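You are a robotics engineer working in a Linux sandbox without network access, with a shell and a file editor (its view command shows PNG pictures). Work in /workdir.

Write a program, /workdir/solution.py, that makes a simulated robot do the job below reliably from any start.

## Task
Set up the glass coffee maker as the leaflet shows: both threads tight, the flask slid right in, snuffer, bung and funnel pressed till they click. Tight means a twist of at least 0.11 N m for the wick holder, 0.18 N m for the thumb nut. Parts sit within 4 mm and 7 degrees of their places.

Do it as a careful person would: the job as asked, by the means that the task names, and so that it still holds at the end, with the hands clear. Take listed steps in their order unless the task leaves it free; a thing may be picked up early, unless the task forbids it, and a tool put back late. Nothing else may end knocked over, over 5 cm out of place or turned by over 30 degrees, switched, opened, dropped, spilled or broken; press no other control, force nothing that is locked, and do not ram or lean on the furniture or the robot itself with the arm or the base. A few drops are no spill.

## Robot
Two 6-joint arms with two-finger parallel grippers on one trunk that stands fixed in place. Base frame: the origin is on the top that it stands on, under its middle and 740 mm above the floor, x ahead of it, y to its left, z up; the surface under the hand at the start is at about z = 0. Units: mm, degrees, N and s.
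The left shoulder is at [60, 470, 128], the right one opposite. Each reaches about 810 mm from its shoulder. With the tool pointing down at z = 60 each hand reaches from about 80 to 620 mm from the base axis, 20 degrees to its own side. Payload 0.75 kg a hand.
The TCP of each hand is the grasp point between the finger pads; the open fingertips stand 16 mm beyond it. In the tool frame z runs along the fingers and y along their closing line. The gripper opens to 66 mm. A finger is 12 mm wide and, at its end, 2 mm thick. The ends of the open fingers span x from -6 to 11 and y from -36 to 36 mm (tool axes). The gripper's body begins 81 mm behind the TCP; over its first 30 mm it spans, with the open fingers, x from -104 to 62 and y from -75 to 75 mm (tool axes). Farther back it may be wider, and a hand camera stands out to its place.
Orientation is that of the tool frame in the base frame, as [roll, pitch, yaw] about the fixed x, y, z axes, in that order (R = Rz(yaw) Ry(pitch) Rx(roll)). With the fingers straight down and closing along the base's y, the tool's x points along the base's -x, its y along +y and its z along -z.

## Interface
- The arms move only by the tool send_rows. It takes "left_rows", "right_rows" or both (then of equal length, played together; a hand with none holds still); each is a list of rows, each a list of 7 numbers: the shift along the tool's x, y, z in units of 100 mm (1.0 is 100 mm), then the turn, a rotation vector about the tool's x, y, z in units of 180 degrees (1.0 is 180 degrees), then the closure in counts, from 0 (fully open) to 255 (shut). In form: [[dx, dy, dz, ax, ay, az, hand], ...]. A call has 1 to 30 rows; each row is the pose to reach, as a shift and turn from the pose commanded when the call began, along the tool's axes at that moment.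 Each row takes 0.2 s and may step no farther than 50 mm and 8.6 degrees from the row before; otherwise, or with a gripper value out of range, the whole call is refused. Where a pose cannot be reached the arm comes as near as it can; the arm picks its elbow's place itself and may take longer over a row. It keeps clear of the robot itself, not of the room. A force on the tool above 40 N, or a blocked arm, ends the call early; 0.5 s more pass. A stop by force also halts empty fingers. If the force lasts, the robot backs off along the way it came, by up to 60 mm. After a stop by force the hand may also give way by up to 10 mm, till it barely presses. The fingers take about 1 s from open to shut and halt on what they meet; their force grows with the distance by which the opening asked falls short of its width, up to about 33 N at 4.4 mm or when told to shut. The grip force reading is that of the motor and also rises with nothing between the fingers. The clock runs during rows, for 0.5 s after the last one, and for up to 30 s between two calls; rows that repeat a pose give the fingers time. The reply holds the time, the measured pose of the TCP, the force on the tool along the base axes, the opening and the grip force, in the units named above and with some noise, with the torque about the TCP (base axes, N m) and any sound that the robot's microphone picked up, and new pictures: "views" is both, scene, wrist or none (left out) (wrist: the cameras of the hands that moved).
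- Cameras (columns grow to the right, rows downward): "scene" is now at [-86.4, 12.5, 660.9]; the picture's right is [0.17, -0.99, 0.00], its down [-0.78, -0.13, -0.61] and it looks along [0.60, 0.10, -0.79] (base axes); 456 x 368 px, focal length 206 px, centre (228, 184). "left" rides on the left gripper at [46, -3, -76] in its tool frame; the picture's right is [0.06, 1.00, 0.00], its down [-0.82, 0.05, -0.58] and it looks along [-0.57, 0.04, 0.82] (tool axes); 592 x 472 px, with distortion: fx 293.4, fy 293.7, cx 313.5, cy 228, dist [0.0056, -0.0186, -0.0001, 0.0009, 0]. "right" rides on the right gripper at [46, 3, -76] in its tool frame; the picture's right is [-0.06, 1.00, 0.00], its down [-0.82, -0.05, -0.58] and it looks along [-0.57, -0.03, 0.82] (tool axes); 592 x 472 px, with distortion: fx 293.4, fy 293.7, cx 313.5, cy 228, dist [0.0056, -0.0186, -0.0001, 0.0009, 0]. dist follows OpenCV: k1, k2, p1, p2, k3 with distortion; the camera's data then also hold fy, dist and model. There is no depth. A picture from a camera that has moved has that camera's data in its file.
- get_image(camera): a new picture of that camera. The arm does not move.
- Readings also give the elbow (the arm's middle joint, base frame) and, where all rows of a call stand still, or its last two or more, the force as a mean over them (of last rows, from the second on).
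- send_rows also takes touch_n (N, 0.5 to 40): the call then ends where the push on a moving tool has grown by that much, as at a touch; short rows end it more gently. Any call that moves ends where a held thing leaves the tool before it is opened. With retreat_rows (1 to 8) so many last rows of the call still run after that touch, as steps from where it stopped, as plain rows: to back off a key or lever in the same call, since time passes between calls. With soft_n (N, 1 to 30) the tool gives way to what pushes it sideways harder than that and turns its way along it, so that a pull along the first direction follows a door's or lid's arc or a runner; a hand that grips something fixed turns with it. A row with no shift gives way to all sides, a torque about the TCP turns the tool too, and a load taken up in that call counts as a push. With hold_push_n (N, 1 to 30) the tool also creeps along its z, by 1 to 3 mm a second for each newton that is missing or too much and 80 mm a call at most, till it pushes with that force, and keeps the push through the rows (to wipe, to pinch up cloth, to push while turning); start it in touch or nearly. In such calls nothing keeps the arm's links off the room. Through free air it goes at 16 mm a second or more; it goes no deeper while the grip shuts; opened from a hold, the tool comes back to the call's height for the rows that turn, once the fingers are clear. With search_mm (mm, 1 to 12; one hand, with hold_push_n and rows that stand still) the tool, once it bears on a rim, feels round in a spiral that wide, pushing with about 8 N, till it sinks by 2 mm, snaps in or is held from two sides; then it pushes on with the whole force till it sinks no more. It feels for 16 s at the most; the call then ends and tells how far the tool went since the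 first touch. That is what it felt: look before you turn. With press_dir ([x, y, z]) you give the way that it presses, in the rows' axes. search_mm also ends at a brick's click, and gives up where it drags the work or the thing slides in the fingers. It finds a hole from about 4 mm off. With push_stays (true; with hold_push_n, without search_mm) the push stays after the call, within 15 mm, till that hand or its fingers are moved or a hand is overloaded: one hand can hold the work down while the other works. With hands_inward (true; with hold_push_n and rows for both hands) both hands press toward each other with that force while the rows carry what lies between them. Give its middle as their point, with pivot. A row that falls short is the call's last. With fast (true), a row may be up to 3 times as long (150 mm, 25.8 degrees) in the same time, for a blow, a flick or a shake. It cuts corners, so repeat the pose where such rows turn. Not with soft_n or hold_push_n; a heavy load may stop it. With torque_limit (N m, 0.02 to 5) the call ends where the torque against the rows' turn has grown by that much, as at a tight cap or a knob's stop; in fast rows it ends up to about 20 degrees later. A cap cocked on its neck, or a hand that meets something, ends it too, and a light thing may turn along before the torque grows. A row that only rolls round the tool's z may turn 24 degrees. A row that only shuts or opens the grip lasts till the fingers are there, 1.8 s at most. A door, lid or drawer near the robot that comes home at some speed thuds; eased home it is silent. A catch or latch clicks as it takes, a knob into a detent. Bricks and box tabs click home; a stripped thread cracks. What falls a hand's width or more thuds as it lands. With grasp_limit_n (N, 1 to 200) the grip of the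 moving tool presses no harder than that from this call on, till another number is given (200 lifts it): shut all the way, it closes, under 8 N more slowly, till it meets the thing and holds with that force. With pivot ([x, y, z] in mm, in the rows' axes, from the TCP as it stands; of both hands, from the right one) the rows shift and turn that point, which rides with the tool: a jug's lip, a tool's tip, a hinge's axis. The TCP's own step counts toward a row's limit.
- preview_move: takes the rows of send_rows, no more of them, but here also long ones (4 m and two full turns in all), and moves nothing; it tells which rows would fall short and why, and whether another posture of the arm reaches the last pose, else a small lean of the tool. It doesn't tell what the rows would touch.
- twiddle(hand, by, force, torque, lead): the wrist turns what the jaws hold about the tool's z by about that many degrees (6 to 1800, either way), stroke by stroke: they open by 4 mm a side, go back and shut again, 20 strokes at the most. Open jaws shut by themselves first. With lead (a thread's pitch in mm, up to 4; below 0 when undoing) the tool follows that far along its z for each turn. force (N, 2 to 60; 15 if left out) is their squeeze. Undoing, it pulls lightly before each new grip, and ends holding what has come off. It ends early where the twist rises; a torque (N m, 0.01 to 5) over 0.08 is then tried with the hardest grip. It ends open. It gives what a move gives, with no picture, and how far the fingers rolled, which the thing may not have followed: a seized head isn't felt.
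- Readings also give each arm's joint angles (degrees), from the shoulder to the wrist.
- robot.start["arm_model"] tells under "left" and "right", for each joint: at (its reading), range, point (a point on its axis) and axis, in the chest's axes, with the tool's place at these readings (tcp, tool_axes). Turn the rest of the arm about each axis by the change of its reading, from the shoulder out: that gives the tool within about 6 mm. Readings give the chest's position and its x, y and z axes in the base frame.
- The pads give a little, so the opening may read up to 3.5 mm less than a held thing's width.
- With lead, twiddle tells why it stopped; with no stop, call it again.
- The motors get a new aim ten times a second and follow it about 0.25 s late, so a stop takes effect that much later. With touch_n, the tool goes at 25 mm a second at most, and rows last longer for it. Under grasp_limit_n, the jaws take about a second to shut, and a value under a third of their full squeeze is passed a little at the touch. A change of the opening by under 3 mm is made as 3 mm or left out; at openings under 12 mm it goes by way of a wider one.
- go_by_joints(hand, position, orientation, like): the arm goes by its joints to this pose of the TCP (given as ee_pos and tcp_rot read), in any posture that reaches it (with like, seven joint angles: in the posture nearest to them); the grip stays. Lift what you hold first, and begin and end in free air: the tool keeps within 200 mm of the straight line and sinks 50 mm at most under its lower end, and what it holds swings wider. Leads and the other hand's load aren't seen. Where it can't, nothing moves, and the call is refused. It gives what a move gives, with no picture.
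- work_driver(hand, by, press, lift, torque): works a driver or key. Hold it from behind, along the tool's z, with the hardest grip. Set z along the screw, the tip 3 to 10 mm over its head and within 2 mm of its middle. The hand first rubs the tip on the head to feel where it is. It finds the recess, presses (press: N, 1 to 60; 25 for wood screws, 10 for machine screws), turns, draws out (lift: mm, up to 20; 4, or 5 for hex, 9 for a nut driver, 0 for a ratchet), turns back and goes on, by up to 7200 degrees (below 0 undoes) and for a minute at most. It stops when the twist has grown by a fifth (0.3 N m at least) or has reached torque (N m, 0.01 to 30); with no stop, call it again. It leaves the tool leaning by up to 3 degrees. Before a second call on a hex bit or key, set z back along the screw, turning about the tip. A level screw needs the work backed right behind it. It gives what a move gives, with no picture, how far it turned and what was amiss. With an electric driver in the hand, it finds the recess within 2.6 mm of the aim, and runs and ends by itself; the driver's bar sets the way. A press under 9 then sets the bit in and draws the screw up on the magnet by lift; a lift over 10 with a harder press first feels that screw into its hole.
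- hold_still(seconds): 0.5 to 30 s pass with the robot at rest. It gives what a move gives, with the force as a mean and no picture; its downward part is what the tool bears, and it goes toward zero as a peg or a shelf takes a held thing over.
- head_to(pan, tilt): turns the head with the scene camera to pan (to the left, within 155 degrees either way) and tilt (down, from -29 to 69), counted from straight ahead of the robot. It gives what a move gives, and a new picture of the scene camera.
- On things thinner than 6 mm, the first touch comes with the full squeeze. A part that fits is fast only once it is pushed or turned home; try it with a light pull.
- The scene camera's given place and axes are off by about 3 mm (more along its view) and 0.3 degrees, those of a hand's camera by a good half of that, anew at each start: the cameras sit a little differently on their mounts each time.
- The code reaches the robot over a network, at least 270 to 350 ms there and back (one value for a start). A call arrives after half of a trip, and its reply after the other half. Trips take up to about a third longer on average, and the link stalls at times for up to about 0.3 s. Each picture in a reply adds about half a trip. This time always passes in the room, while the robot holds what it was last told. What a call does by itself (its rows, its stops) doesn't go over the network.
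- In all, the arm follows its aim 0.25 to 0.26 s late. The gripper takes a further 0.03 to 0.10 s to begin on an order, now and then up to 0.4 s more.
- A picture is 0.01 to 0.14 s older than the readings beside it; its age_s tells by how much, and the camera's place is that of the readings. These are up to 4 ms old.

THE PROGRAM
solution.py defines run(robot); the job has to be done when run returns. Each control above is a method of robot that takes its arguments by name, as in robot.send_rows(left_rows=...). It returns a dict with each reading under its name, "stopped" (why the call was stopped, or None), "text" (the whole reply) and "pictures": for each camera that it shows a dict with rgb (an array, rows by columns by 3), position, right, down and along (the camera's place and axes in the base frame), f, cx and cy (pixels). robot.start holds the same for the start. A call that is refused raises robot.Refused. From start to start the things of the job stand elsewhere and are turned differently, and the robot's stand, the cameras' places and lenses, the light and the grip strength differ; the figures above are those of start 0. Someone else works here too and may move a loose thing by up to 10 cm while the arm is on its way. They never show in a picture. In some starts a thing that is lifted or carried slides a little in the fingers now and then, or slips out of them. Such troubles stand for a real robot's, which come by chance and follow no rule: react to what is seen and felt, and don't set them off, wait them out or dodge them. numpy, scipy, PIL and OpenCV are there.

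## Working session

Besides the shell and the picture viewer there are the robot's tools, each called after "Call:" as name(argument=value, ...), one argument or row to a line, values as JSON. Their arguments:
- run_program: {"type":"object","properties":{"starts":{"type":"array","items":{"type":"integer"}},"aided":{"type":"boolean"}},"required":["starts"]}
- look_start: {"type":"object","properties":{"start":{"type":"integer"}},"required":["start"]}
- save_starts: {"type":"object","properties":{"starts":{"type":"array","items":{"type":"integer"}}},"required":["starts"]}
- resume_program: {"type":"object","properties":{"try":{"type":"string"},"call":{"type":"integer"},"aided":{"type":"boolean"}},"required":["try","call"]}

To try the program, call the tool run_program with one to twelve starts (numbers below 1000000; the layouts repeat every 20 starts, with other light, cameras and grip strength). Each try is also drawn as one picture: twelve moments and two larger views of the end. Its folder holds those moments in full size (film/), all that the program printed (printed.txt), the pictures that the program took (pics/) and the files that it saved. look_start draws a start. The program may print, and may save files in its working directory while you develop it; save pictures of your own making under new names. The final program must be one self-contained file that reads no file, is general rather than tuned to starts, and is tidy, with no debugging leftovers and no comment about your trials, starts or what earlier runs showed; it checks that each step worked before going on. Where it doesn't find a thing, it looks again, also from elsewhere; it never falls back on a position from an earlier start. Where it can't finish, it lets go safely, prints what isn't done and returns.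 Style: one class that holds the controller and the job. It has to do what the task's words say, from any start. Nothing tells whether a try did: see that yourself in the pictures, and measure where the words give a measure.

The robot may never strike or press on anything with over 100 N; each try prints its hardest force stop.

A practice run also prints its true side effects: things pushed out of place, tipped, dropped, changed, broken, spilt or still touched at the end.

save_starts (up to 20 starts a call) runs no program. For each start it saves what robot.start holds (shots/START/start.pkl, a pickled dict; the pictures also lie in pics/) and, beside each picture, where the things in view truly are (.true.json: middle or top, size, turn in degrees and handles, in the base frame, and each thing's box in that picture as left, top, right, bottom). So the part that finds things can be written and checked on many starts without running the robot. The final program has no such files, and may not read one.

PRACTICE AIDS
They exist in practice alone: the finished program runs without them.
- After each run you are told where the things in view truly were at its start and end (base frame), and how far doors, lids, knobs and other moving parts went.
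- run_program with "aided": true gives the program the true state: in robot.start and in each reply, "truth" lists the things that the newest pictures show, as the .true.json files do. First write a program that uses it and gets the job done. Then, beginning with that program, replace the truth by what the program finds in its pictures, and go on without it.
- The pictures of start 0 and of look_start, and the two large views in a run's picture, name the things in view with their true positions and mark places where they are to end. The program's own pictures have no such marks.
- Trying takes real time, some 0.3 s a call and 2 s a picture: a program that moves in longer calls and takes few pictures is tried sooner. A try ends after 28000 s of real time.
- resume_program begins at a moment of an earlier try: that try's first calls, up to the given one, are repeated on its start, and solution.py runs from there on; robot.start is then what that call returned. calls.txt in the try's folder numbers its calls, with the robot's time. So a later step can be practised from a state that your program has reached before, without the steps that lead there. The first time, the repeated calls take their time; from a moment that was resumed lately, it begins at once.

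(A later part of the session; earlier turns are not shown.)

```bash
cd /workdir && ls && ls src dev runs && wc -l src/* dev/*.py
```

```text
dev
mkp.sh
pics
runs
shots
solution.py
src
start0
tab.py
dev:
an1.py
an2.py
an3.py
an4.py
an5.py
base0.py
bp.py
cal.pkl
cal0.py
cal1.py
dev
e1.py
e2.py
e3.py
e4.py
e5.py
kin.py
kin0.py
mot0.py
ov.py
phys0.py
pics
plot.py
runs
show.py
vis0.py
zoom.py

runs:
002_start1
003_start17
004_start1
005_start1
006_start1
007_start1
008_start1
009_start1
010_start1
011_start1
012_start1
013_start1
014_start1
015_start1
016_start1
017_start1
018_start1
019_start1
020_start1

src:
a_geometry.py
b_shapes.py
d_motion.py
  164 src/a_geometry.py
  127 src/b_shapes.py
  177 src/d_motion.py
   12 dev/an1.py
   11 dev/an2.py
   20 dev/an3.py
    7 dev/an4.py
   18 dev/an5.py
   28 dev/base0.py
   25 dev/bp.py
   72 dev/cal0.py
   61 dev/cal1.py
   21 dev/e1.py
   23 dev/e2.py
   13 dev/e3.py
   15 dev/e4.py
   25 dev/e5.py
   62 dev/kin.py
   16 dev/kin0.py
  225 dev/mot0.py
   13 dev/ov.py
   82 dev/phys0.py
   13 dev/plot.py
   13 dev/show.py
  119 dev/vis0.py
    8 dev/zoom.py
 1370 total
```

```bash
cd /workdir && cat src/a_geometry.py && cat src/b_shapes.py
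```

```text
"""Set up the glass coffee maker with two arms.

Poses are 4 x 4 matrices; lengths are in mm, angles in degrees and forces in N.
"""
from types import SimpleNamespace

import cv2
import numpy as np
from scipy.spatial.distance import cdist
from scipy.spatial.transform import Rotation

X, Y, Z = range(3)
UP = np.array([0.0, 0.0, 1.0])


# ------------------------------------------------------------------ poses

def shift(*offset):
    """Pure shift, given as three numbers or as an array of vectors."""
    offset = np.asarray(offset[0] if len(offset) == 1 else offset, float)
    pose = np.tile(np.eye(4), offset.shape[:-1] + (1, 1))
    pose[..., :3, 3] = offset
    return pose


def spin(axis, degrees):
    """Pure turn about X, Y or Z."""
    angle = np.radians(np.asarray(degrees, float))
    i, j = (axis + 1) % 3, (axis + 2) % 3
    pose = np.tile(np.eye(4), angle.shape + (1, 1))
    pose[..., i, i] = pose[..., j, j] = np.cos(angle)
    pose[..., j, i] = np.sin(angle)
    pose[..., i, j] = -np.sin(angle)
    return pose


def nudge(six):
    """The pose with this shift and rotation vector."""
    six = np.asarray(six, float)
    pose = shift(six[..., :3])
    pose[..., :3, :3] = Rotation.from_rotvec(np.radians(six[..., 3:])).as_matrix()
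    return pose


def six_of(pose):
    """The shift and rotation vector of a pose."""
    turn = Rotation.from_matrix(pose[..., :3, :3]).as_rotvec()
    return np.concatenate([pose[..., :3, 3], np.degrees(turn)], -1)


def carry(pose, points):
    return points @ np.swapaxes(pose[..., :3, :3], -1, -2) + pose[..., None, :3, 3]


def line(start, end, mm, degrees):
    """Poses on the straight way from start to end, at most these steps apart."""
    way = six_of(inv(start) @ end)
    count = int(max(norm(way[:3]) / mm, norm(way[3:]) / degrees)) + 1
    return start @ nudge(np.arange(1, count + 1)[:, None] / count * way)


def heading_of(pose):
    return np.degrees(np.arctan2(pose[..., 1, 0], pose[..., 0, 0]))


def wrap(degrees):
    return (np.asarray(degrees) + 180) % 360 - 180


def norm(vectors):
    return np.linalg.norm(vectors, axis=-1)


def unit(vectors):
    return vectors / np.maximum(norm(vectors), 1e-9)[..., None]


inv = np.linalg.inv


# -------------------------------------------------------------------- arm

HANDS = ("left", "right")
OTHER = {"left": "right", "right": "left"}
UPPER_ARM = np.array([59.55, 0.0, 300.0])
FOREARM, HAND_LENGTH = 300.0, 199.8
JOINT_AXES = (Z, Y, Y, Z, Y, Z)
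JOINT_OFFSETS = shift([(0, 0, 0), (0, 0, 0), UPPER_ARM, (0, 0, FOREARM), (0, 0, 0), (0, 0, 0)])
JOINT_LOW = np.array([-170.0, -60, 14, -170, 12, -170])
JOINT_HIGH = np.array([170.0, 66, 170, 170, 122, 170])
JOINT_EFFORT = np.array([1.0, 1.0, 0.8, 0.5, 0.5, 0.3])
LINK_WEIGHTS = ((1, 7.8, (42, 0, 210)), (2, 7.4, (0, 0, 165)), (5, 9.3, (-6, 0, 90)))
FRICTION = np.array([0.35, 0.55, 0.42, 0.06, 0.06, 0.2])
SAG = np.array([0.0, 0.15, 0.15, 1.3, 0.6, 0.0])
COMPLIANCE = np.degrees(1 / np.array([43.0, 265, 227, 20, 37.1, 22]))
WIDEST = 66.0
PAD = shift(0, 0, 8)


def links(shoulder, joints):
    """The frames after each joint and, last, that of the tool."""
    frames = [shift(shoulder)]
    for k, axis in enumerate(JOINT_AXES):
        frames.append(frames[-1] @ JOINT_OFFSETS[k] @ spin(axis, joints[..., k]))
    return np.stack(frames[1:] + [frames[-1] @ shift(0, 0, HAND_LENGTH)], -3)


def twists(frames):
    """Per joint, the motion (shift at the origin, turn) that one radian of it gives."""
    axes = np.stack([frames[..., k, :3, axis] for k, axis in enumerate(JOINT_AXES)], -2)
    return np.concatenate([np.cross(frames[..., :6, :3, 3], axes), axes], -1)


def joint_torques(frames, point, force):
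    """The torques (N m) that a force at a point exerts on the joints."""
    wrench = np.concatenate([np.broadcast_to(force, point.shape), np.cross(point, force)], -1)
    return (twists(frames) @ wrench[..., None])[..., 0] / 1000


def own_weight(joints):
    frames = links(np.zeros(3), joints)
    return sum(joint_torques(frames, (frames[..., link, :, :] @ [*centre, 1])[..., :3], -weight * UP)
               * (np.arange(6) <= link) for link, weight, centre in LINK_WEIGHTS)


def inverse(shoulder, pose):
    """The joints for a tool pose, elbow up and wrist bent forward."""
    wrist = pose[..., :3, 3] - HAND_LENGTH * pose[..., :3, 2] - shoulder
    upper, crank = norm(UPPER_ARM), np.arctan2(UPPER_ARM[0], UPPER_ARM[2])
    bend = np.arccos(np.clip((norm(wrist) ** 2 - upper ** 2 - FOREARM ** 2) / (2 * upper * FOREARM), -1, 1))
    lean = (np.arctan2(norm(wrist[..., :2]), wrist[..., 2]) - crank
            - np.arctan2(FOREARM * np.sin(bend), upper + FOREARM * np.cos(bend)))
    arm = np.degrees([np.arctan2(wrist[..., 1], wrist[..., 0]), lean, bend + crank])
    rest = np.swapaxes(spin(Z, arm[0]) @ spin(Y, arm[1] + arm[2]), -1, -2) @ pose
    hand = np.degrees([np.arctan2(rest[..., 1, 2], rest[..., 0, 2]), np.arccos(np.clip(rest[..., 2, 2], -1, 1)),
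                       np.arctan2(rest[..., 2, 1], -rest[..., 2, 0])])
    return np.stack([*arm, *hand], -1)


def joint_room(joints):
    return np.minimum(joints - JOINT_LOW, JOINT_HIGH - joints).min(-1)


def hand_balls(gap):
    """Balls (x, y, z, radius) in the tool's frame that cover the gripper."""
    balls = [(48, 0, -80, 15), (28, 0, -88, 13), (0, 0, -100, 22), (-45, 0, -125, 20),
             (0, 0, -130, 36), (0, 0, -165, 34), (0, 0, -200, 38)]
    for side in (-1, 1):
        balls += [(-72, side * 8, -120, 19), (-92, side * 12, -104, 20), (-102, side * 12, -122, 19)]
        for edge in (-1, 1):
            balls += [(edge * x, side * (gap / 2 + y), z, radius) for x, y, z, radius in (
                (2, 1.5, 13.5, 2.5), (3, 2.5, 6, 3.5), (4, 4, -4, 4.5), (6, 6, -16, 6), (8, 9, -32, 9),
                (10, 12, -50, 12), (10, 14, -68, 14))]
            balls += [(edge * 8, side * y, -96, 15) for y in (20, 42, 63)]
    return np.array(balls, float)


ARM_BALLS = ([(1, (0, 0, z), 32) for z in range(60, 271, 30)] + [(1, (0, 0, 300), 42), (2, (0, 0, 0), 45)]
             + [(2, (0, 0, z), 30 if z < 150 else 36) for z in range(30, 271, 30)])


def hand_pose(point, heading, tilt):
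    """The tool with its pads at a point, closing level; tilt swings the fingers from straight down toward heading."""
    return shift(point) @ spin(Z, heading) @ spin(Y, 180 - np.asarray(tilt, float)) @ inv(PAD)


# ----------------------------------------------------------------- shapes

STAND, BURNER, WICK, SNUFFER = "stand", "burner", "wick holder", "snuffer"
BRACKET, NUT, FLASK, BUNG = "bracket", "thumb nut", "flask", "bung"
FUNNEL, ROD, LID, RACK, LEAFLET = "funnel", "filter rod", "lid", "funnel holder", "leaflet"
POST = shift(-72, 0, 0)
FIELD_SCALE, FIELD_RIM = 3, 12


def solid(paint, outline, heights=None, frame=np.eye(4)):
    """A body turned from an (r, z) outline or, with heights, drawn up from an (x, y) outline."""
    outline = np.array(outline, float)
    drawn = outline.copy()
    if heights is None:
        drawn[drawn[:, 0] == 0, 0] = -FIELD_RIM
    corner = drawn.min(0) - FIELD_RIM
    size = np.ceil((drawn.max(0) + FIELD_RIM - corner) * FIELD_SCALE).astype(int)
    inside = np.zeros(size[::-1], np.uint8)
    cv2.fillPoly(inside, [np.round((drawn - corner) * FIELD_SCALE).astype(np.int32)], 1)
    field = cv2.distanceTransform(1 - inside, cv2.DIST_L2, 5) - cv2.distanceTransform(inside, cv2.DIST_L2, 5)
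    return SimpleNamespace(paint=paint, outline=outline, heights=heights, frame=frame, unframe=inv(frame),
                           corner=corner, field=field.T / FIELD_SCALE)


def box(paint, xs, ys, zs):
    return solid(paint, [(xs[0], ys[0]), (xs[1], ys[0]), (xs[1], ys[1]), (xs[0], ys[1])], zs)


def arc(x, y, radius, start, end, count):
    angles = np.radians(np.linspace(start, end, count))
    return list(zip(x + radius * np.cos(angles), y + radius * np.sin(angles)))


def mirrored(half):
    return half + [(x, -y) for x, y in half[::-1]]


def distance_to(solids, points):
    """Signed distance from points to a shape; a solid painted None is a hole in those before it."""
    distance = np.full(points.shape[:-1], np.inf)
    for body in solids:
        local = points @ body.unframe[:3, :3].T + body.unframe[:3, 3]
        flat = local[..., :2] if body.heights else np.stack([norm(local[..., :2]), local[..., 2]], -1)
        cell = (flat - body.corner) * FIELD_SCALE
        nearest = np.clip(cell, 0, np.array(body.field.shape) - 1)
        index = np.rint(nearest).astype(int)
        gap = body.field[index[..., 0], index[..., 1]] + norm(cell - nearest) / FIELD_SCALE
        if body.heights:
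            beyond = np.maximum(body.heights[0] - local[..., 2], local[..., 2] - body.heights[1])
            gap = np.hypot(np.maximum(gap, 0), np.maximum(beyond, 0)) + np.minimum(np.maximum(gap, beyond), 0)
        distance = np.minimum(distance, gap) if body.paint else np.maximum(distance, -gap)
    return distance


def rim_points(outline, step):
    """Points along a closed outline, with the outward normals."""
    sides = np.roll(outline, -1, 0) - outline
    ends = np.cumsum(norm(sides))
    along = np.arange(step / 2, ends[-1], step)
    side = np.searchsorted(ends, along)
    forward = unit(sides[side])
    return outline[side] + sides[side] + (along - ends[side])[:, None] * forward, forward[:, ::-1] * [1, -1]


def skin(solids, step):
    """Evenly spread points on a shape's surface, with their normals and paints."""
    points, normals, paints = [], [], []
    for body in filter(lambda body: body.paint, solids):
        rim, outward = rim_points(body.outline, step)
        if body.heights:
            low, high = body.heights
            levels = np.linspace(low, high, 2 * int((high - low) / step + 1) + 1)[1::2]
            rows = [(*at, z, *out, 0) for at, out in zip(rim, outward) for z in levels]
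            stride = max(1, round(step * FIELD_SCALE))
            grid = np.argwhere(body.field[::stride, ::stride] < -0.5) * stride / FIELD_SCALE + body.corner
            rows += [(*at, z, 0, 0, out) for at in grid for z, out in ((low, -1), (high, 1))]
        else:
            rows = [(r * c, r * s, z, nr * c, nr * s, nz) for (r, z), (nr, nz) in zip(rim, outward) if r > 0.1
                    for c, s in arc(0, 0, 1, z * 40, z * 40 + 360, int(6.3 * r / step) + 3)[1:]]
        rows = np.array(rows).reshape(-1, 6)
        points.append(carry(body.frame, rows[:, :3]))
        normals.append(rows[:, 3:] @ body.frame[:3, :3].T)
        paints += [body.paint] * len(rows)
    return np.vstack(points), np.vstack(normals), np.array(paints)


SHAPES = {
    STAND: [
        solid("steel", mirrored(arc(0, 0, 62, 2, 156.3, 40) + [(-88, 16.7), (-92, 11.7)]), (0, 11.7)),
        solid(None, [(0, 5), (27.8, 5), (27.8, 11.7), (0, 11.7)]),
        solid("steel", [(0, 11.7), (10.8, 11.7), (6.9, 22.9), (6.9, 174), (11.7, 174), (11.7, 176.5), (0, 176.5)],
              frame=POST),
        box("steel", (-76.6, -67.4), (-4.6, 4.6), (176.5, 193.9)),
        solid("steel", [(0, 193.9), (2.4, 193.9), (2.4, 207), (0, 207)], frame=POST)],
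    BURNER: [solid("copper", [(0, 0), (26, 0), (26, 21.2), (10.9, 26), (10.9, 36), (7.85, 36), (7.85, 26), (0, 26)])],
    WICK: [
        solid("brass", [(0, 0), (15.3, 0), (15.3, 14.8), (4.6, 14.8), (4.6, 21.6), (0, 21.6)]),
        solid("white", [(0, 21.6), (3.3, 21.6), (3.3, 27), (0, 27)])],
    SNUFFER: [solid("steel", [(0, 0), (9, 0), (9, 15.3), (5, 17.4), (0, 18)])],
    NUT: [solid("brass", [(0, 0), (9.5, 0), (9.5, 11.4), (13.8, 11.4), (13.8, 21.3), (0, 23)])],
    BUNG: [solid("red", [(6.5, 0), (14.5, 0), (14.5, 14), (21, 14), (21, 24), (8.7, 24), (6.5, 22)])],
    FLASK: [
        solid("glass", [(0, 0)] + arc(0, 35.6, 40, -62, 62, 14) + [(18.8, 110.2), (0, 110.2)]),
        solid("dark", [(18.6, 110.2), (25.9, 110.2), (25.9, 125), (18.6, 125)])],
    LID: [solid("dark", [(0, 0), (30.7, 0), (30.7, 5), (37, 5), (37, 8.8), (4.7, 12.2), (4.7, 25.5)]
                + arc(7.2, 28.5, 3, -90, 0, 5) + arc(6.2, 30, 4, 0, 90, 6) + [(0, 34)])],
    BRACKET: [
        solid("dark", mirrored([(-33, 8.6), (-36, 11.6), (-55, 11.6), (-58, 8.6)]), (0, 20)),
        box(None, (-50.2, -40.6), (-4.8, 4.8), (0, 20)),
        solid("dark", mirrored(arc(27, 0, 19.9, 175, 90, 10) + [(50, 19.9), (58, 23.9), (58, 28)]
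                               + arc(27, 0, 28, 90, 161.5, 10) + [(-33, 8.9)]), (0, 8.6))],
    FUNNEL: [solid("glass", [(0, 0), (6.8, 0), (6.8, 112), (14, 112), (14, 127), (19.5, 128), (24.5, 131), (28.8, 136),
                             (32.2, 143), (34.3, 150), (35, 159), (35, 217), (0, 217)])],
    ROD: [solid("white", [(0, 0), (3, 0), (3, 43), (17, 43), (17, 45), (10.5, 53), (3, 53), (3, 100.6), (6.5, 102.6),
                          (6.5, 117), (0, 117)])],
    RACK: [
        box("wood", (-75, 75), (-40, 40), (0, 11.5)), box("wood", (-58, -4), (-23.5, 23), (119, 130)),
        box("wood", (-58, -4), (-23.5, 23), (40, 50)), box("wood", (-58, -4), (23, 33.6), (11.5, 130)),
        box("wood", (30.5, 69.5), (-22, 17), (11.5, 60))],
    LEAFLET: [solid("paper", [(-97, 0), (97, 0), (97, 265), (40, 265)], (-210, 210), spin(Z, 90) @ spin(X, 90))],
}
TRUNK = [solid("dark", [(0, 0), (45, 0), (45, 90), (0, 90)]),
         solid("dark", [(0, 0), (32, 0), (32, 700), (0, 700)], frame=spin(Y, -8))]
ARM_BASE = [solid("dark", [(0, 0), (105, 0), (105, 20), (72, 20), (72, 100), (60, 100), (60, 165), (0, 165)])]
SKINS = {name: skin(solids, 12)[0] for name, solids in SHAPES.items() if name != LEAFLET}
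```

```bash
cd /workdir && cat src/d_motion.py && cat dev/phys0.py && cat mkp.sh
```

```text
    # ------------------------------------------------------------- moving

    def call(self, control, **arguments):
        before = {hand: self.joints[hand] for hand in HANDS}
        self.read(getattr(self.robot, control)(**arguments))
        for hand in HANDS:
            self.forget_drift(hand, self.joints[hand] - before[hand])
        return self.reply

    def read(self, reply):
        self.reply = reply
        for hand in HANDS:
            pose = shift(reply[hand + "_ee_pos"])
            pose[:3, :3] = Rotation.from_euler("xyz", reply[hand + "_tcp_rot"], degrees=True).as_matrix()
            self.read_tool[hand] = pose
            self.joints[hand] = inverse(self.shoulder[hand], pose)
            self.gap[hand] = reply[hand + "_finger_gap"]

    def resync(self, hand):
        """Take the arm to be at rest and unloaded, so that its reading tells its order."""
        self.order[hand] = self.joints[hand] + self.slack[hand] - SAG * own_weight(self.joints[hand])

    def send(self, hand, orders, **options):
        """Play joint orders as rows; true if they ran to their end."""
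        for first in range(0, len(orders), 30):
            batch = np.vstack([self.order[hand], orders[first:first + 30]])
            poses = links(self.shoulder[hand], batch)[:, 6]
            steps = six_of(inv(poses[0]) @ poses[1:]) / np.repeat([100, 180], 3)
            rows = [[*map(float, step), self.closure[hand]] for step in steps]
            reply = self.call("send_rows", **{hand + "_rows": rows}, **options)
            self.order[hand] = batch[-1]
            if reply["stopped"] or "out of reach" in reply["text"]:
                self.slack[hand] = np.zeros(6)
                self.resync(hand)
                return False
        return True

    def orders_for(self, hand, path):
        """The orders that make the joints' readings follow a path despite friction and sag."""
        at, orders = self.joints[hand], []
        for joints in path:
            moving = np.abs(joints - at) > 0.04
            self.slack[hand] = np.where(moving, FRICTION * np.sign(joints - at), self.slack[hand])
            at = np.where(moving, joints, at)
            orders.append(at + self.slack[hand])
        return np.array(orders) - SAG * own_weight(path)

    def drive(self, hand, path, **options):
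        """Follow a path of joint readings through free air."""
        orders = self.orders_for(hand, path)
        arrived = self.send(hand, np.vstack([orders, orders[-1]]), **options)
        self.resync(hand)
        return arrived

    def glide(self, hand, goal, step=8.0, **options):
        """Go straight to a pose."""
        return self.drive(hand, self.solve(hand, line(self.pose(hand), goal, step, 3)), **options)

    def settle(self, hand, goal, onward, tip=np.zeros(3), within=0.6):
        """Bring a point of the tool onto its line, each joint arriving the way it will go on, so friction is taken up."""
        target = self.solve(hand, goal)
        sense = np.where(self.solve(hand, shift(10 * onward) @ goal) >= target, 1, -1)
        for _ in range(5):
            miss = (carry(goal, tip) - carry(self.pose(hand), tip))[0]
            slack_wrong = self.slack[hand] * sense <= 0
            if norm(np.cross(miss, onward)) < within and abs(miss @ onward) < 2 * within and not slack_wrong.any():
                break
            back = sense * (0.15 + FRICTION / 2) * (slack_wrong | ((target - self.joints[hand]) * sense < 0.04))
            self.drive(hand, target - np.outer([1, 1, 0.6, 0.25, 0], back))
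            within *= 1.15

    def bearing(self, hand, joints, force, tip=np.zeros(3)):
        """What to add to the joints' orders so that a point of the tool exerts a force."""
        frames = self.true_links(hand, joints)
        return COMPLIANCE * joint_torques(frames, carry(frames[..., 6, :, :], tip)[..., 0, :], force)

    def paced(self, hand, way):
        """Spread rows over a way through joint space, slow at both ends."""
        dense = np.vstack([way[:1]] + [np.linspace(a, b, 41)[1:] for a, b in zip(way, way[1:])])
        tools = links(self.shoulder[hand], dense)[:, 6]
        steps = six_of(inv(tools[:-1]) @ tools[1:])
        effort = np.max([norm(steps[:, :3]) / 30, norm(steps[:, 3:]) / 6, np.abs(np.diff(dense, axis=0)).max(1) / 7], 0)
        gone = np.r_[0, np.cumsum(effort + 1e-9)]
        count = int(gone[-1]) + 4
        pace = np.minimum(np.minimum(np.arange(1, count + 1) / 2, np.arange(count, 0, -1) / 4), 1)
        marks = np.cumsum(pace) / pace.sum() * gone[-1]
        return np.stack([np.interp(marks, gone, angles) for angles in dense.T], -1)

    def travel(self, hand, goal, **options):
        """Go to a pose round whatever is in the way."""
        way = self.route(hand, self.solve(hand, goal))
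        return way is not None and self.drive(hand, self.paced(hand, way), **options)

    def route(self, hand, goal, margin=18.0):
        """Corners of a short, clear way through joint space, or None: trees grow from both ends till they meet."""
        ends = np.array([self.joints[hand], goal])
        places, rooms = self.tool_at(hand, ends)[:, :3, 3], self.clearance(hand, ends)

        def clear(starts, stops):
            """The margin may dwindle toward an end that lies close to something."""
            verdicts = np.ones(len(starts), bool)
            for spacing in (14, 2):
                legs = [np.linspace(a, b, int(np.abs((b - a) * JOINT_EFFORT).max() / spacing) + 3)
                        for a, b in zip(starts[verdicts], stops[verdicts])]
                if legs:
                    path = np.vstack(legs)
                    away = cdist(places, self.tool_at(hand, path)[:, :3, 3])
                    fine = self.clearance(hand, path) >= np.minimum(margin, (rooms[:, None] - 1 + 0.15 * away).min(0))
                    verdicts[verdicts] = np.logical_and.reduceat(fine, np.cumsum([0] + [len(leg) for leg in legs[:-1]]))
            return verdicts

        trees, tried = ([ends[:1]], [ends[1:]]), set()
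        for attempt in range(14):
            tips = [np.array([way[-1] for way in tree]) for tree in trees]
            lengths = [np.array([norm(np.diff(way, axis=0) * JOINT_EFFORT).sum() for way in tree]) for tree in trees]
            cost = cdist(tips[0] * JOINT_EFFORT, tips[1] * JOINT_EFFORT) + 0.5 * (lengths[0][:, None] + lengths[1])
            cost *= self.random.uniform(1, 1 + attempt / 8, cost.shape)
            pairs = [pair for pair in zip(*np.unravel_index(cost.argsort(None), cost.shape)) if pair not in tried][:24]
            tried.update(pairs)
            if pairs:
                first, second = np.array(pairs).T
                joined = np.flatnonzero(clear(tips[0][first], tips[1][second]))
                if len(joined):
                    way = np.vstack([trees[0][first[joined[0]]], trees[1][second[joined[0]]][::-1]])
                    kept = [0]
                    while kept[-1] < len(way) - 1:
                        later = np.arange(kept[-1] + 1, len(way))
                        kept.append(later[clear(way[[kept[-1]] * len(later)], way[later])].max(initial=later[0]))
                    return way[kept]
            for tree, own, others in zip(trees, tips, tips[::-1]):
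                roots = self.random.integers(len(tree), size=16)
                moves = (self.random.normal(size=(16, 3)) * 70 + 80 * UP) * self.random.uniform(0.2, 1.3, (16, 1))
                shoots = self.solve(hand, shift(moves) @ self.tool_at(hand, own[roots]))
                shoots += (self.random.choice(others, 16) - shoots) * self.random.uniform(0, 1, (16, 6)) ** 4
                shoots = np.clip(shoots, JOINT_LOW, JOINT_HIGH)
                tree += [np.vstack([tree[root], shoot])
                         for root, shoot, fine in zip(roots, shoots, clear(own[roots], shoots)) if fine]
        return None

    def body(self, hand, joints, gap=None, load=None):
        """Centres and radii of balls that cover the arm, the hand and what it holds."""
        frames = self.true_links(hand, joints)
        balls = hand_balls(self.gap[hand] if gap is None else gap)
        if load is not None:
            balls = np.vstack([balls, np.c_[load, np.zeros(len(load))]])
        arm = np.stack([frames[:, link] @ [*centre, 1] for link, centre, _ in ARM_BALLS], 1)[..., :3]
        radii = np.r_[[radius for _, _, radius in ARM_BALLS], balls[:, 3]]
        return np.concatenate([arm, carry(frames[:, 6], balls[:, :3])], 1), radii

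    def clearance(self, hand, joints, gap=None, ignore=(), partner=True):
        """For each posture, the least room between the arm and anything else."""
        held = self.held(hand)
        load = carry(self.within(hand, held), SKINS[held]) if held and held not in ignore else None
        centres, radii = self.body(hand, joints, gap, load)
        arm = len(ARM_BALLS)
        room = centres[..., 2] - radii
        things = [(SHAPES[name], self.pose(name), 0) for name in self.parent
                  if name in SHAPES and name != held and name not in ignore]
        things += [(TRUNK, np.eye(4), 0)]
        things += [(ARM_BASE, shift(self.shoulder[side] * [1, 1, 0]), arm * (side == hand)) for side in HANDS]
        for solids, pose, first in things:
            reach = max(np.abs(body.outline).max() + norm(body.frame[:2, 3]) for body in solids) + 110
            near = norm(centres[..., :2] - pose[:2, 3]) < reach
            near[:, :first] = False
            if near.any():
                gaps = distance_to(solids, carry(inv(pose), centres[near])) - radii[np.nonzero(near)[1]]
                room[near] = np.minimum(room[near], gaps)
        for normal, offset in self.walls:
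            room = np.minimum(room, offset - centres[..., :2] @ normal - radii)
        own = norm(centres[:, arm:, None] - centres[:, None, :arm - 6:2]) - radii[:arm - 6:2]
        room[:, arm:] = np.minimum(room[:, arm:], own.min(-1) - radii[arm:])
        if partner:
            others, sizes = self.body(OTHER[hand], self.joints[OTHER[hand]][None])
            apart = (cdist(centres.reshape(-1, 3), others[0]) - sizes).min(-1)
            room = np.minimum(room, apart.reshape(room.shape) - radii - 10)
        return room.min(1)


import pickle, time, os
np.set_printoptions(precision=2,suppress=True,linewidth=200)
TN={'coffee maker stand':STAND,'spirit burner':BURNER,'wick holder':WICK,'snuffer cap':SNUFFER,'flask bracket':BRACKET,'thumb nut':NUT,'coffee flask':FLASK,'rubber bung':BUNG,'glass funnel':FUNNEL,'filter rod':ROD,'funnel lid':LID,'funnel holder':RACK,'leaflet':LEAFLET}
CAL={'left':([.6,-.43,.7,-1.67,-.76,3.62],[0,-.01,-.04,-.16,-.11,0],[-.2,1.07,.6],[.09,.09,.02]),'right':([1.26,.6,-.97,-3.88,2.31,-.18],[0,-.05,-.03,-.22,-.47,0],[3.24,1.26,-3.72],[-.24,.11,.04])}
class Job:
    def __init__(self,robot):
        self.robot=robot; self.shoulder={'left':np.array([60.,470,128]),'right':np.array([60.,-470,128])}
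        self.read_tool={};self.joints={};self.gap={};self.order={};self.slack={h:np.zeros(6) for h in HANDS};self.closure={h:0 for h in HANDS}
        self.random=np.random.default_rng(0); self.walls=[(np.array([0,-1.]),660)]; self.parent={}; self.base={}; self.truth={}; self.log=[]
        self.read(robot.start); self.take()
        for h in HANDS: self.resync(h)
    def take(self):
        for t in self.reply.get('truth',[]):
            n=TN[t['name']]; self.truth[n]=t
            if self.parent.get(n) is None:
                self.parent[n]=None; T=shift(*t['centre'][:2],t['foot_top_z'][0])@spin(Z,t['yaw'])
                self.base[n]=T@shift(15,0,0) if n==STAND else T
    def forget_drift(self,h,d):
        if h=='left':
            self.take(); r=dict(self.reply); r['order']=dict(self.order); r['slack']=dict(self.slack); r['parent']=dict(self.parent); self.log.append(r)
    def true_links(self,h,q):
        o,f,s,b=map(np.array,CAL[h]); return shift(self.shoulder[h]+s)@nudge([0,0,0,*b])@links(np.zeros(3),q+o+f*own_weight(q))
    def tool_at(self,h,q): return self.true_links(h,q)[...,6,:,:]
    def solve(self,h,T):
        o,f,s,b=map(np.array,CAL[h]); q=inverse(np.zeros(3),inv(shift(self.shoulder[h]+s)@nudge([0,0,0,*b]))@T)-o; return q-f*own_weight(q)
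    def pose(self,n):
        if n in HANDS: return self.tool_at(n,self.joints[n])
        return self.base[n] if self.parent[n] is None else self.pose(self.parent[n])@self.base[n]
    def within(self,a,b): return inv(self.pose(a))@self.pose(b)
    def held(self,h): return next((n for n,p in self.parent.items() if p==h),None)
    def attach(self,n,p):
        T=self.pose(n); self.parent[n]=p; self.base[n]=T if p is None else inv(self.pose(p))@T
    def say(self,h,tag,*names):
        r=self.reply; T=self.pose(h); odd=[l for l in r['text'].split('\n') if not l.startswith(('left_','right_','clock','chest','head','truth','left joints','right joints','taken'))]
        print(f"{tag} t{r['clock']}",(T@PAD)[:3,3].round(1),'F',r.get(h+'_mean force',r[h+'_force']),'M',r[h+'_torque'],'g',r[h+'_finger_gap'],r[h+'_finger_force'],*[f"{n}{self.truth[n]['centre']} y{self.truth[n]['yaw']} t{self.truth[n]['tilt']}" for n in names],*odd)
    n0=0
    def pic(self,c):
        r=self.robot.get_image(camera=c); self.reply={**self.reply,**r}; self.forget_drift('left',0)
    def grip(self,h,c,**o):
        self.closure[h]=c; self.send(h,self.order[h][None],**o)
    def best(self,h,point,tilt,way,gap=66,ignore=(),headings=np.arange(-180,180,10.)):
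        T=hand_pose(np.array(point,float),headings,tilt); out=[]
        for t in T:
            q=self.solve(h,np.array([shift(0,0,u)@t@shift(0,0,-b) for u,b in way])); out.append(min(joint_room(q).min(),30)+min(self.clearance(h,q,gap,ignore).min(),20)*3-0.03*np.abs(q[:,[3,5]]).max())
        k=np.argmax(out); print('  best',headings[k],round(out[k],1),self.solve(h,T[k]).round(0)); return T[k]
    def pick(self,h,n,z,tilt,gap=66,up=70,at=(0,0),**kw):
        for k in range(3):
            p=(self.pose(n)@[*at,z,1])[:3]
            if k and norm(p-p0)<3: break
            p0=p; T=self.best(h,p,tilt,[(0,0),(0,25),(0,50),(up,0)],gap,[n],**({'headings':kw['rel']+heading_of(self.pose(n))} if 'rel' in kw else kw))
            self.closure[h]=int(255*(1-gap/66)); assert self.travel(h,T@shift(0,0,-50),views='wrist')
        self.glide(h,T@shift(0,0,-5)); self.settle(h,T,T[:3,2]); self.say(h,'at '+n,n)
        self.grip(h,255,views='wrist'); self.say(h,'shut',n); self.attach(n,h); self.base[n][1,3]=0 if at==(0,0) else self.base[n][1,3]
        self.glide(h,shift(0,0,up)@T,views='both'); self.say(h,'lifted',n); print('   expected',self.pose(n)[:3,3])
        return T
    def servo(self,h,n,goal,xy,k=2):
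        for i in range(k):
            self.settle(h,goal,-UP); self.pic(h); self.say(h,'servo',n)
            e=np.r_[np.array(xy)-self.truth[n]['centre'][:2],0]
            goal=shift((self.pose(h)[:3,3]-goal[:3,3])*[1,1,0]+e)@goal
            if norm(e)<0.6: break
        self.settle(h,goal,-UP); return goal
    def lower(self,h,goal,step=2,**o):
        self.send(h,self.orders_for(h,self.solve(h,np.concatenate([line(self.pose(h),goal,step,2),[goal,goal]]))),**o)
    def push(self,h,F,tip=np.array([0,0,8.]),n=5,**o):
        q=self.joints[h]; end=q+self.slack[h]-SAG*own_weight(q)+self.bearing(h,q,np.array(F,float),tip)
        self.send(h,np.vstack([np.linspace(self.order[h],end,n+1)[1:],end,end,end]),**o)
    def roll(self,h,a,step=8,**o):
        n=int(abs(a)/step)+1; self.send(h,self.order[h]+np.outer(np.r_[np.arange(1,n+1)/n,1],[0,0,0,0,0,a]),**o)
    def swing(self,h,c,h0,h1,tilt,F=0,step=6,**o):
        path=self.solve(h,hand_pose(np.array(c,float),np.r_[np.linspace(h0,h1,int(abs(h1-h0)/step)+2),h1],tilt))
        self.send(h,self.orders_for(h,path)+self.bearing(h,path,-F*UP,np.array([0,0,8.])),**o)
    def odd(self): return [l for l in self.reply['text'].split('\n') if not l.startswith(('left_','right_','clock','chest','head','truth','left joints','right joints','taken'))]
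    def leave(self,h,n,gap,back=50,*names):
        self.push(h,[0,0,0],n=2); self.grip(h,int(255*(1-gap/66)),views='wrist'); self.attach(n,None); self.take()
        self.glide(h,self.pose(h)@shift(0,0,-back),views='both'); self.say(h,'left',n,*names)
    def dev(self,h): print('    dev',self.order[h]+SAG*own_weight(self.joints[h])-self.joints[h],'q',self.joints[h])
    def save(self):
        pickle.dump(self.log,open('log.pkl','wb')); pickle.dump({k:getattr(self,k) for k in('order','slack','closure','parent','base','truth')}|{'n0':len(self.log)+self.n0},open('state.pkl','wb'))
    def load(self,run): self.__dict__.update(pickle.load(open(f'/workdir/runs/{run}/state.pkl','rb'))); self.take()
cat src/a_geometry.py src/b_shapes.py dev/phys0.py src/d_motion.py dev/$1.py > solution.py; python3 -c "import solution"
```

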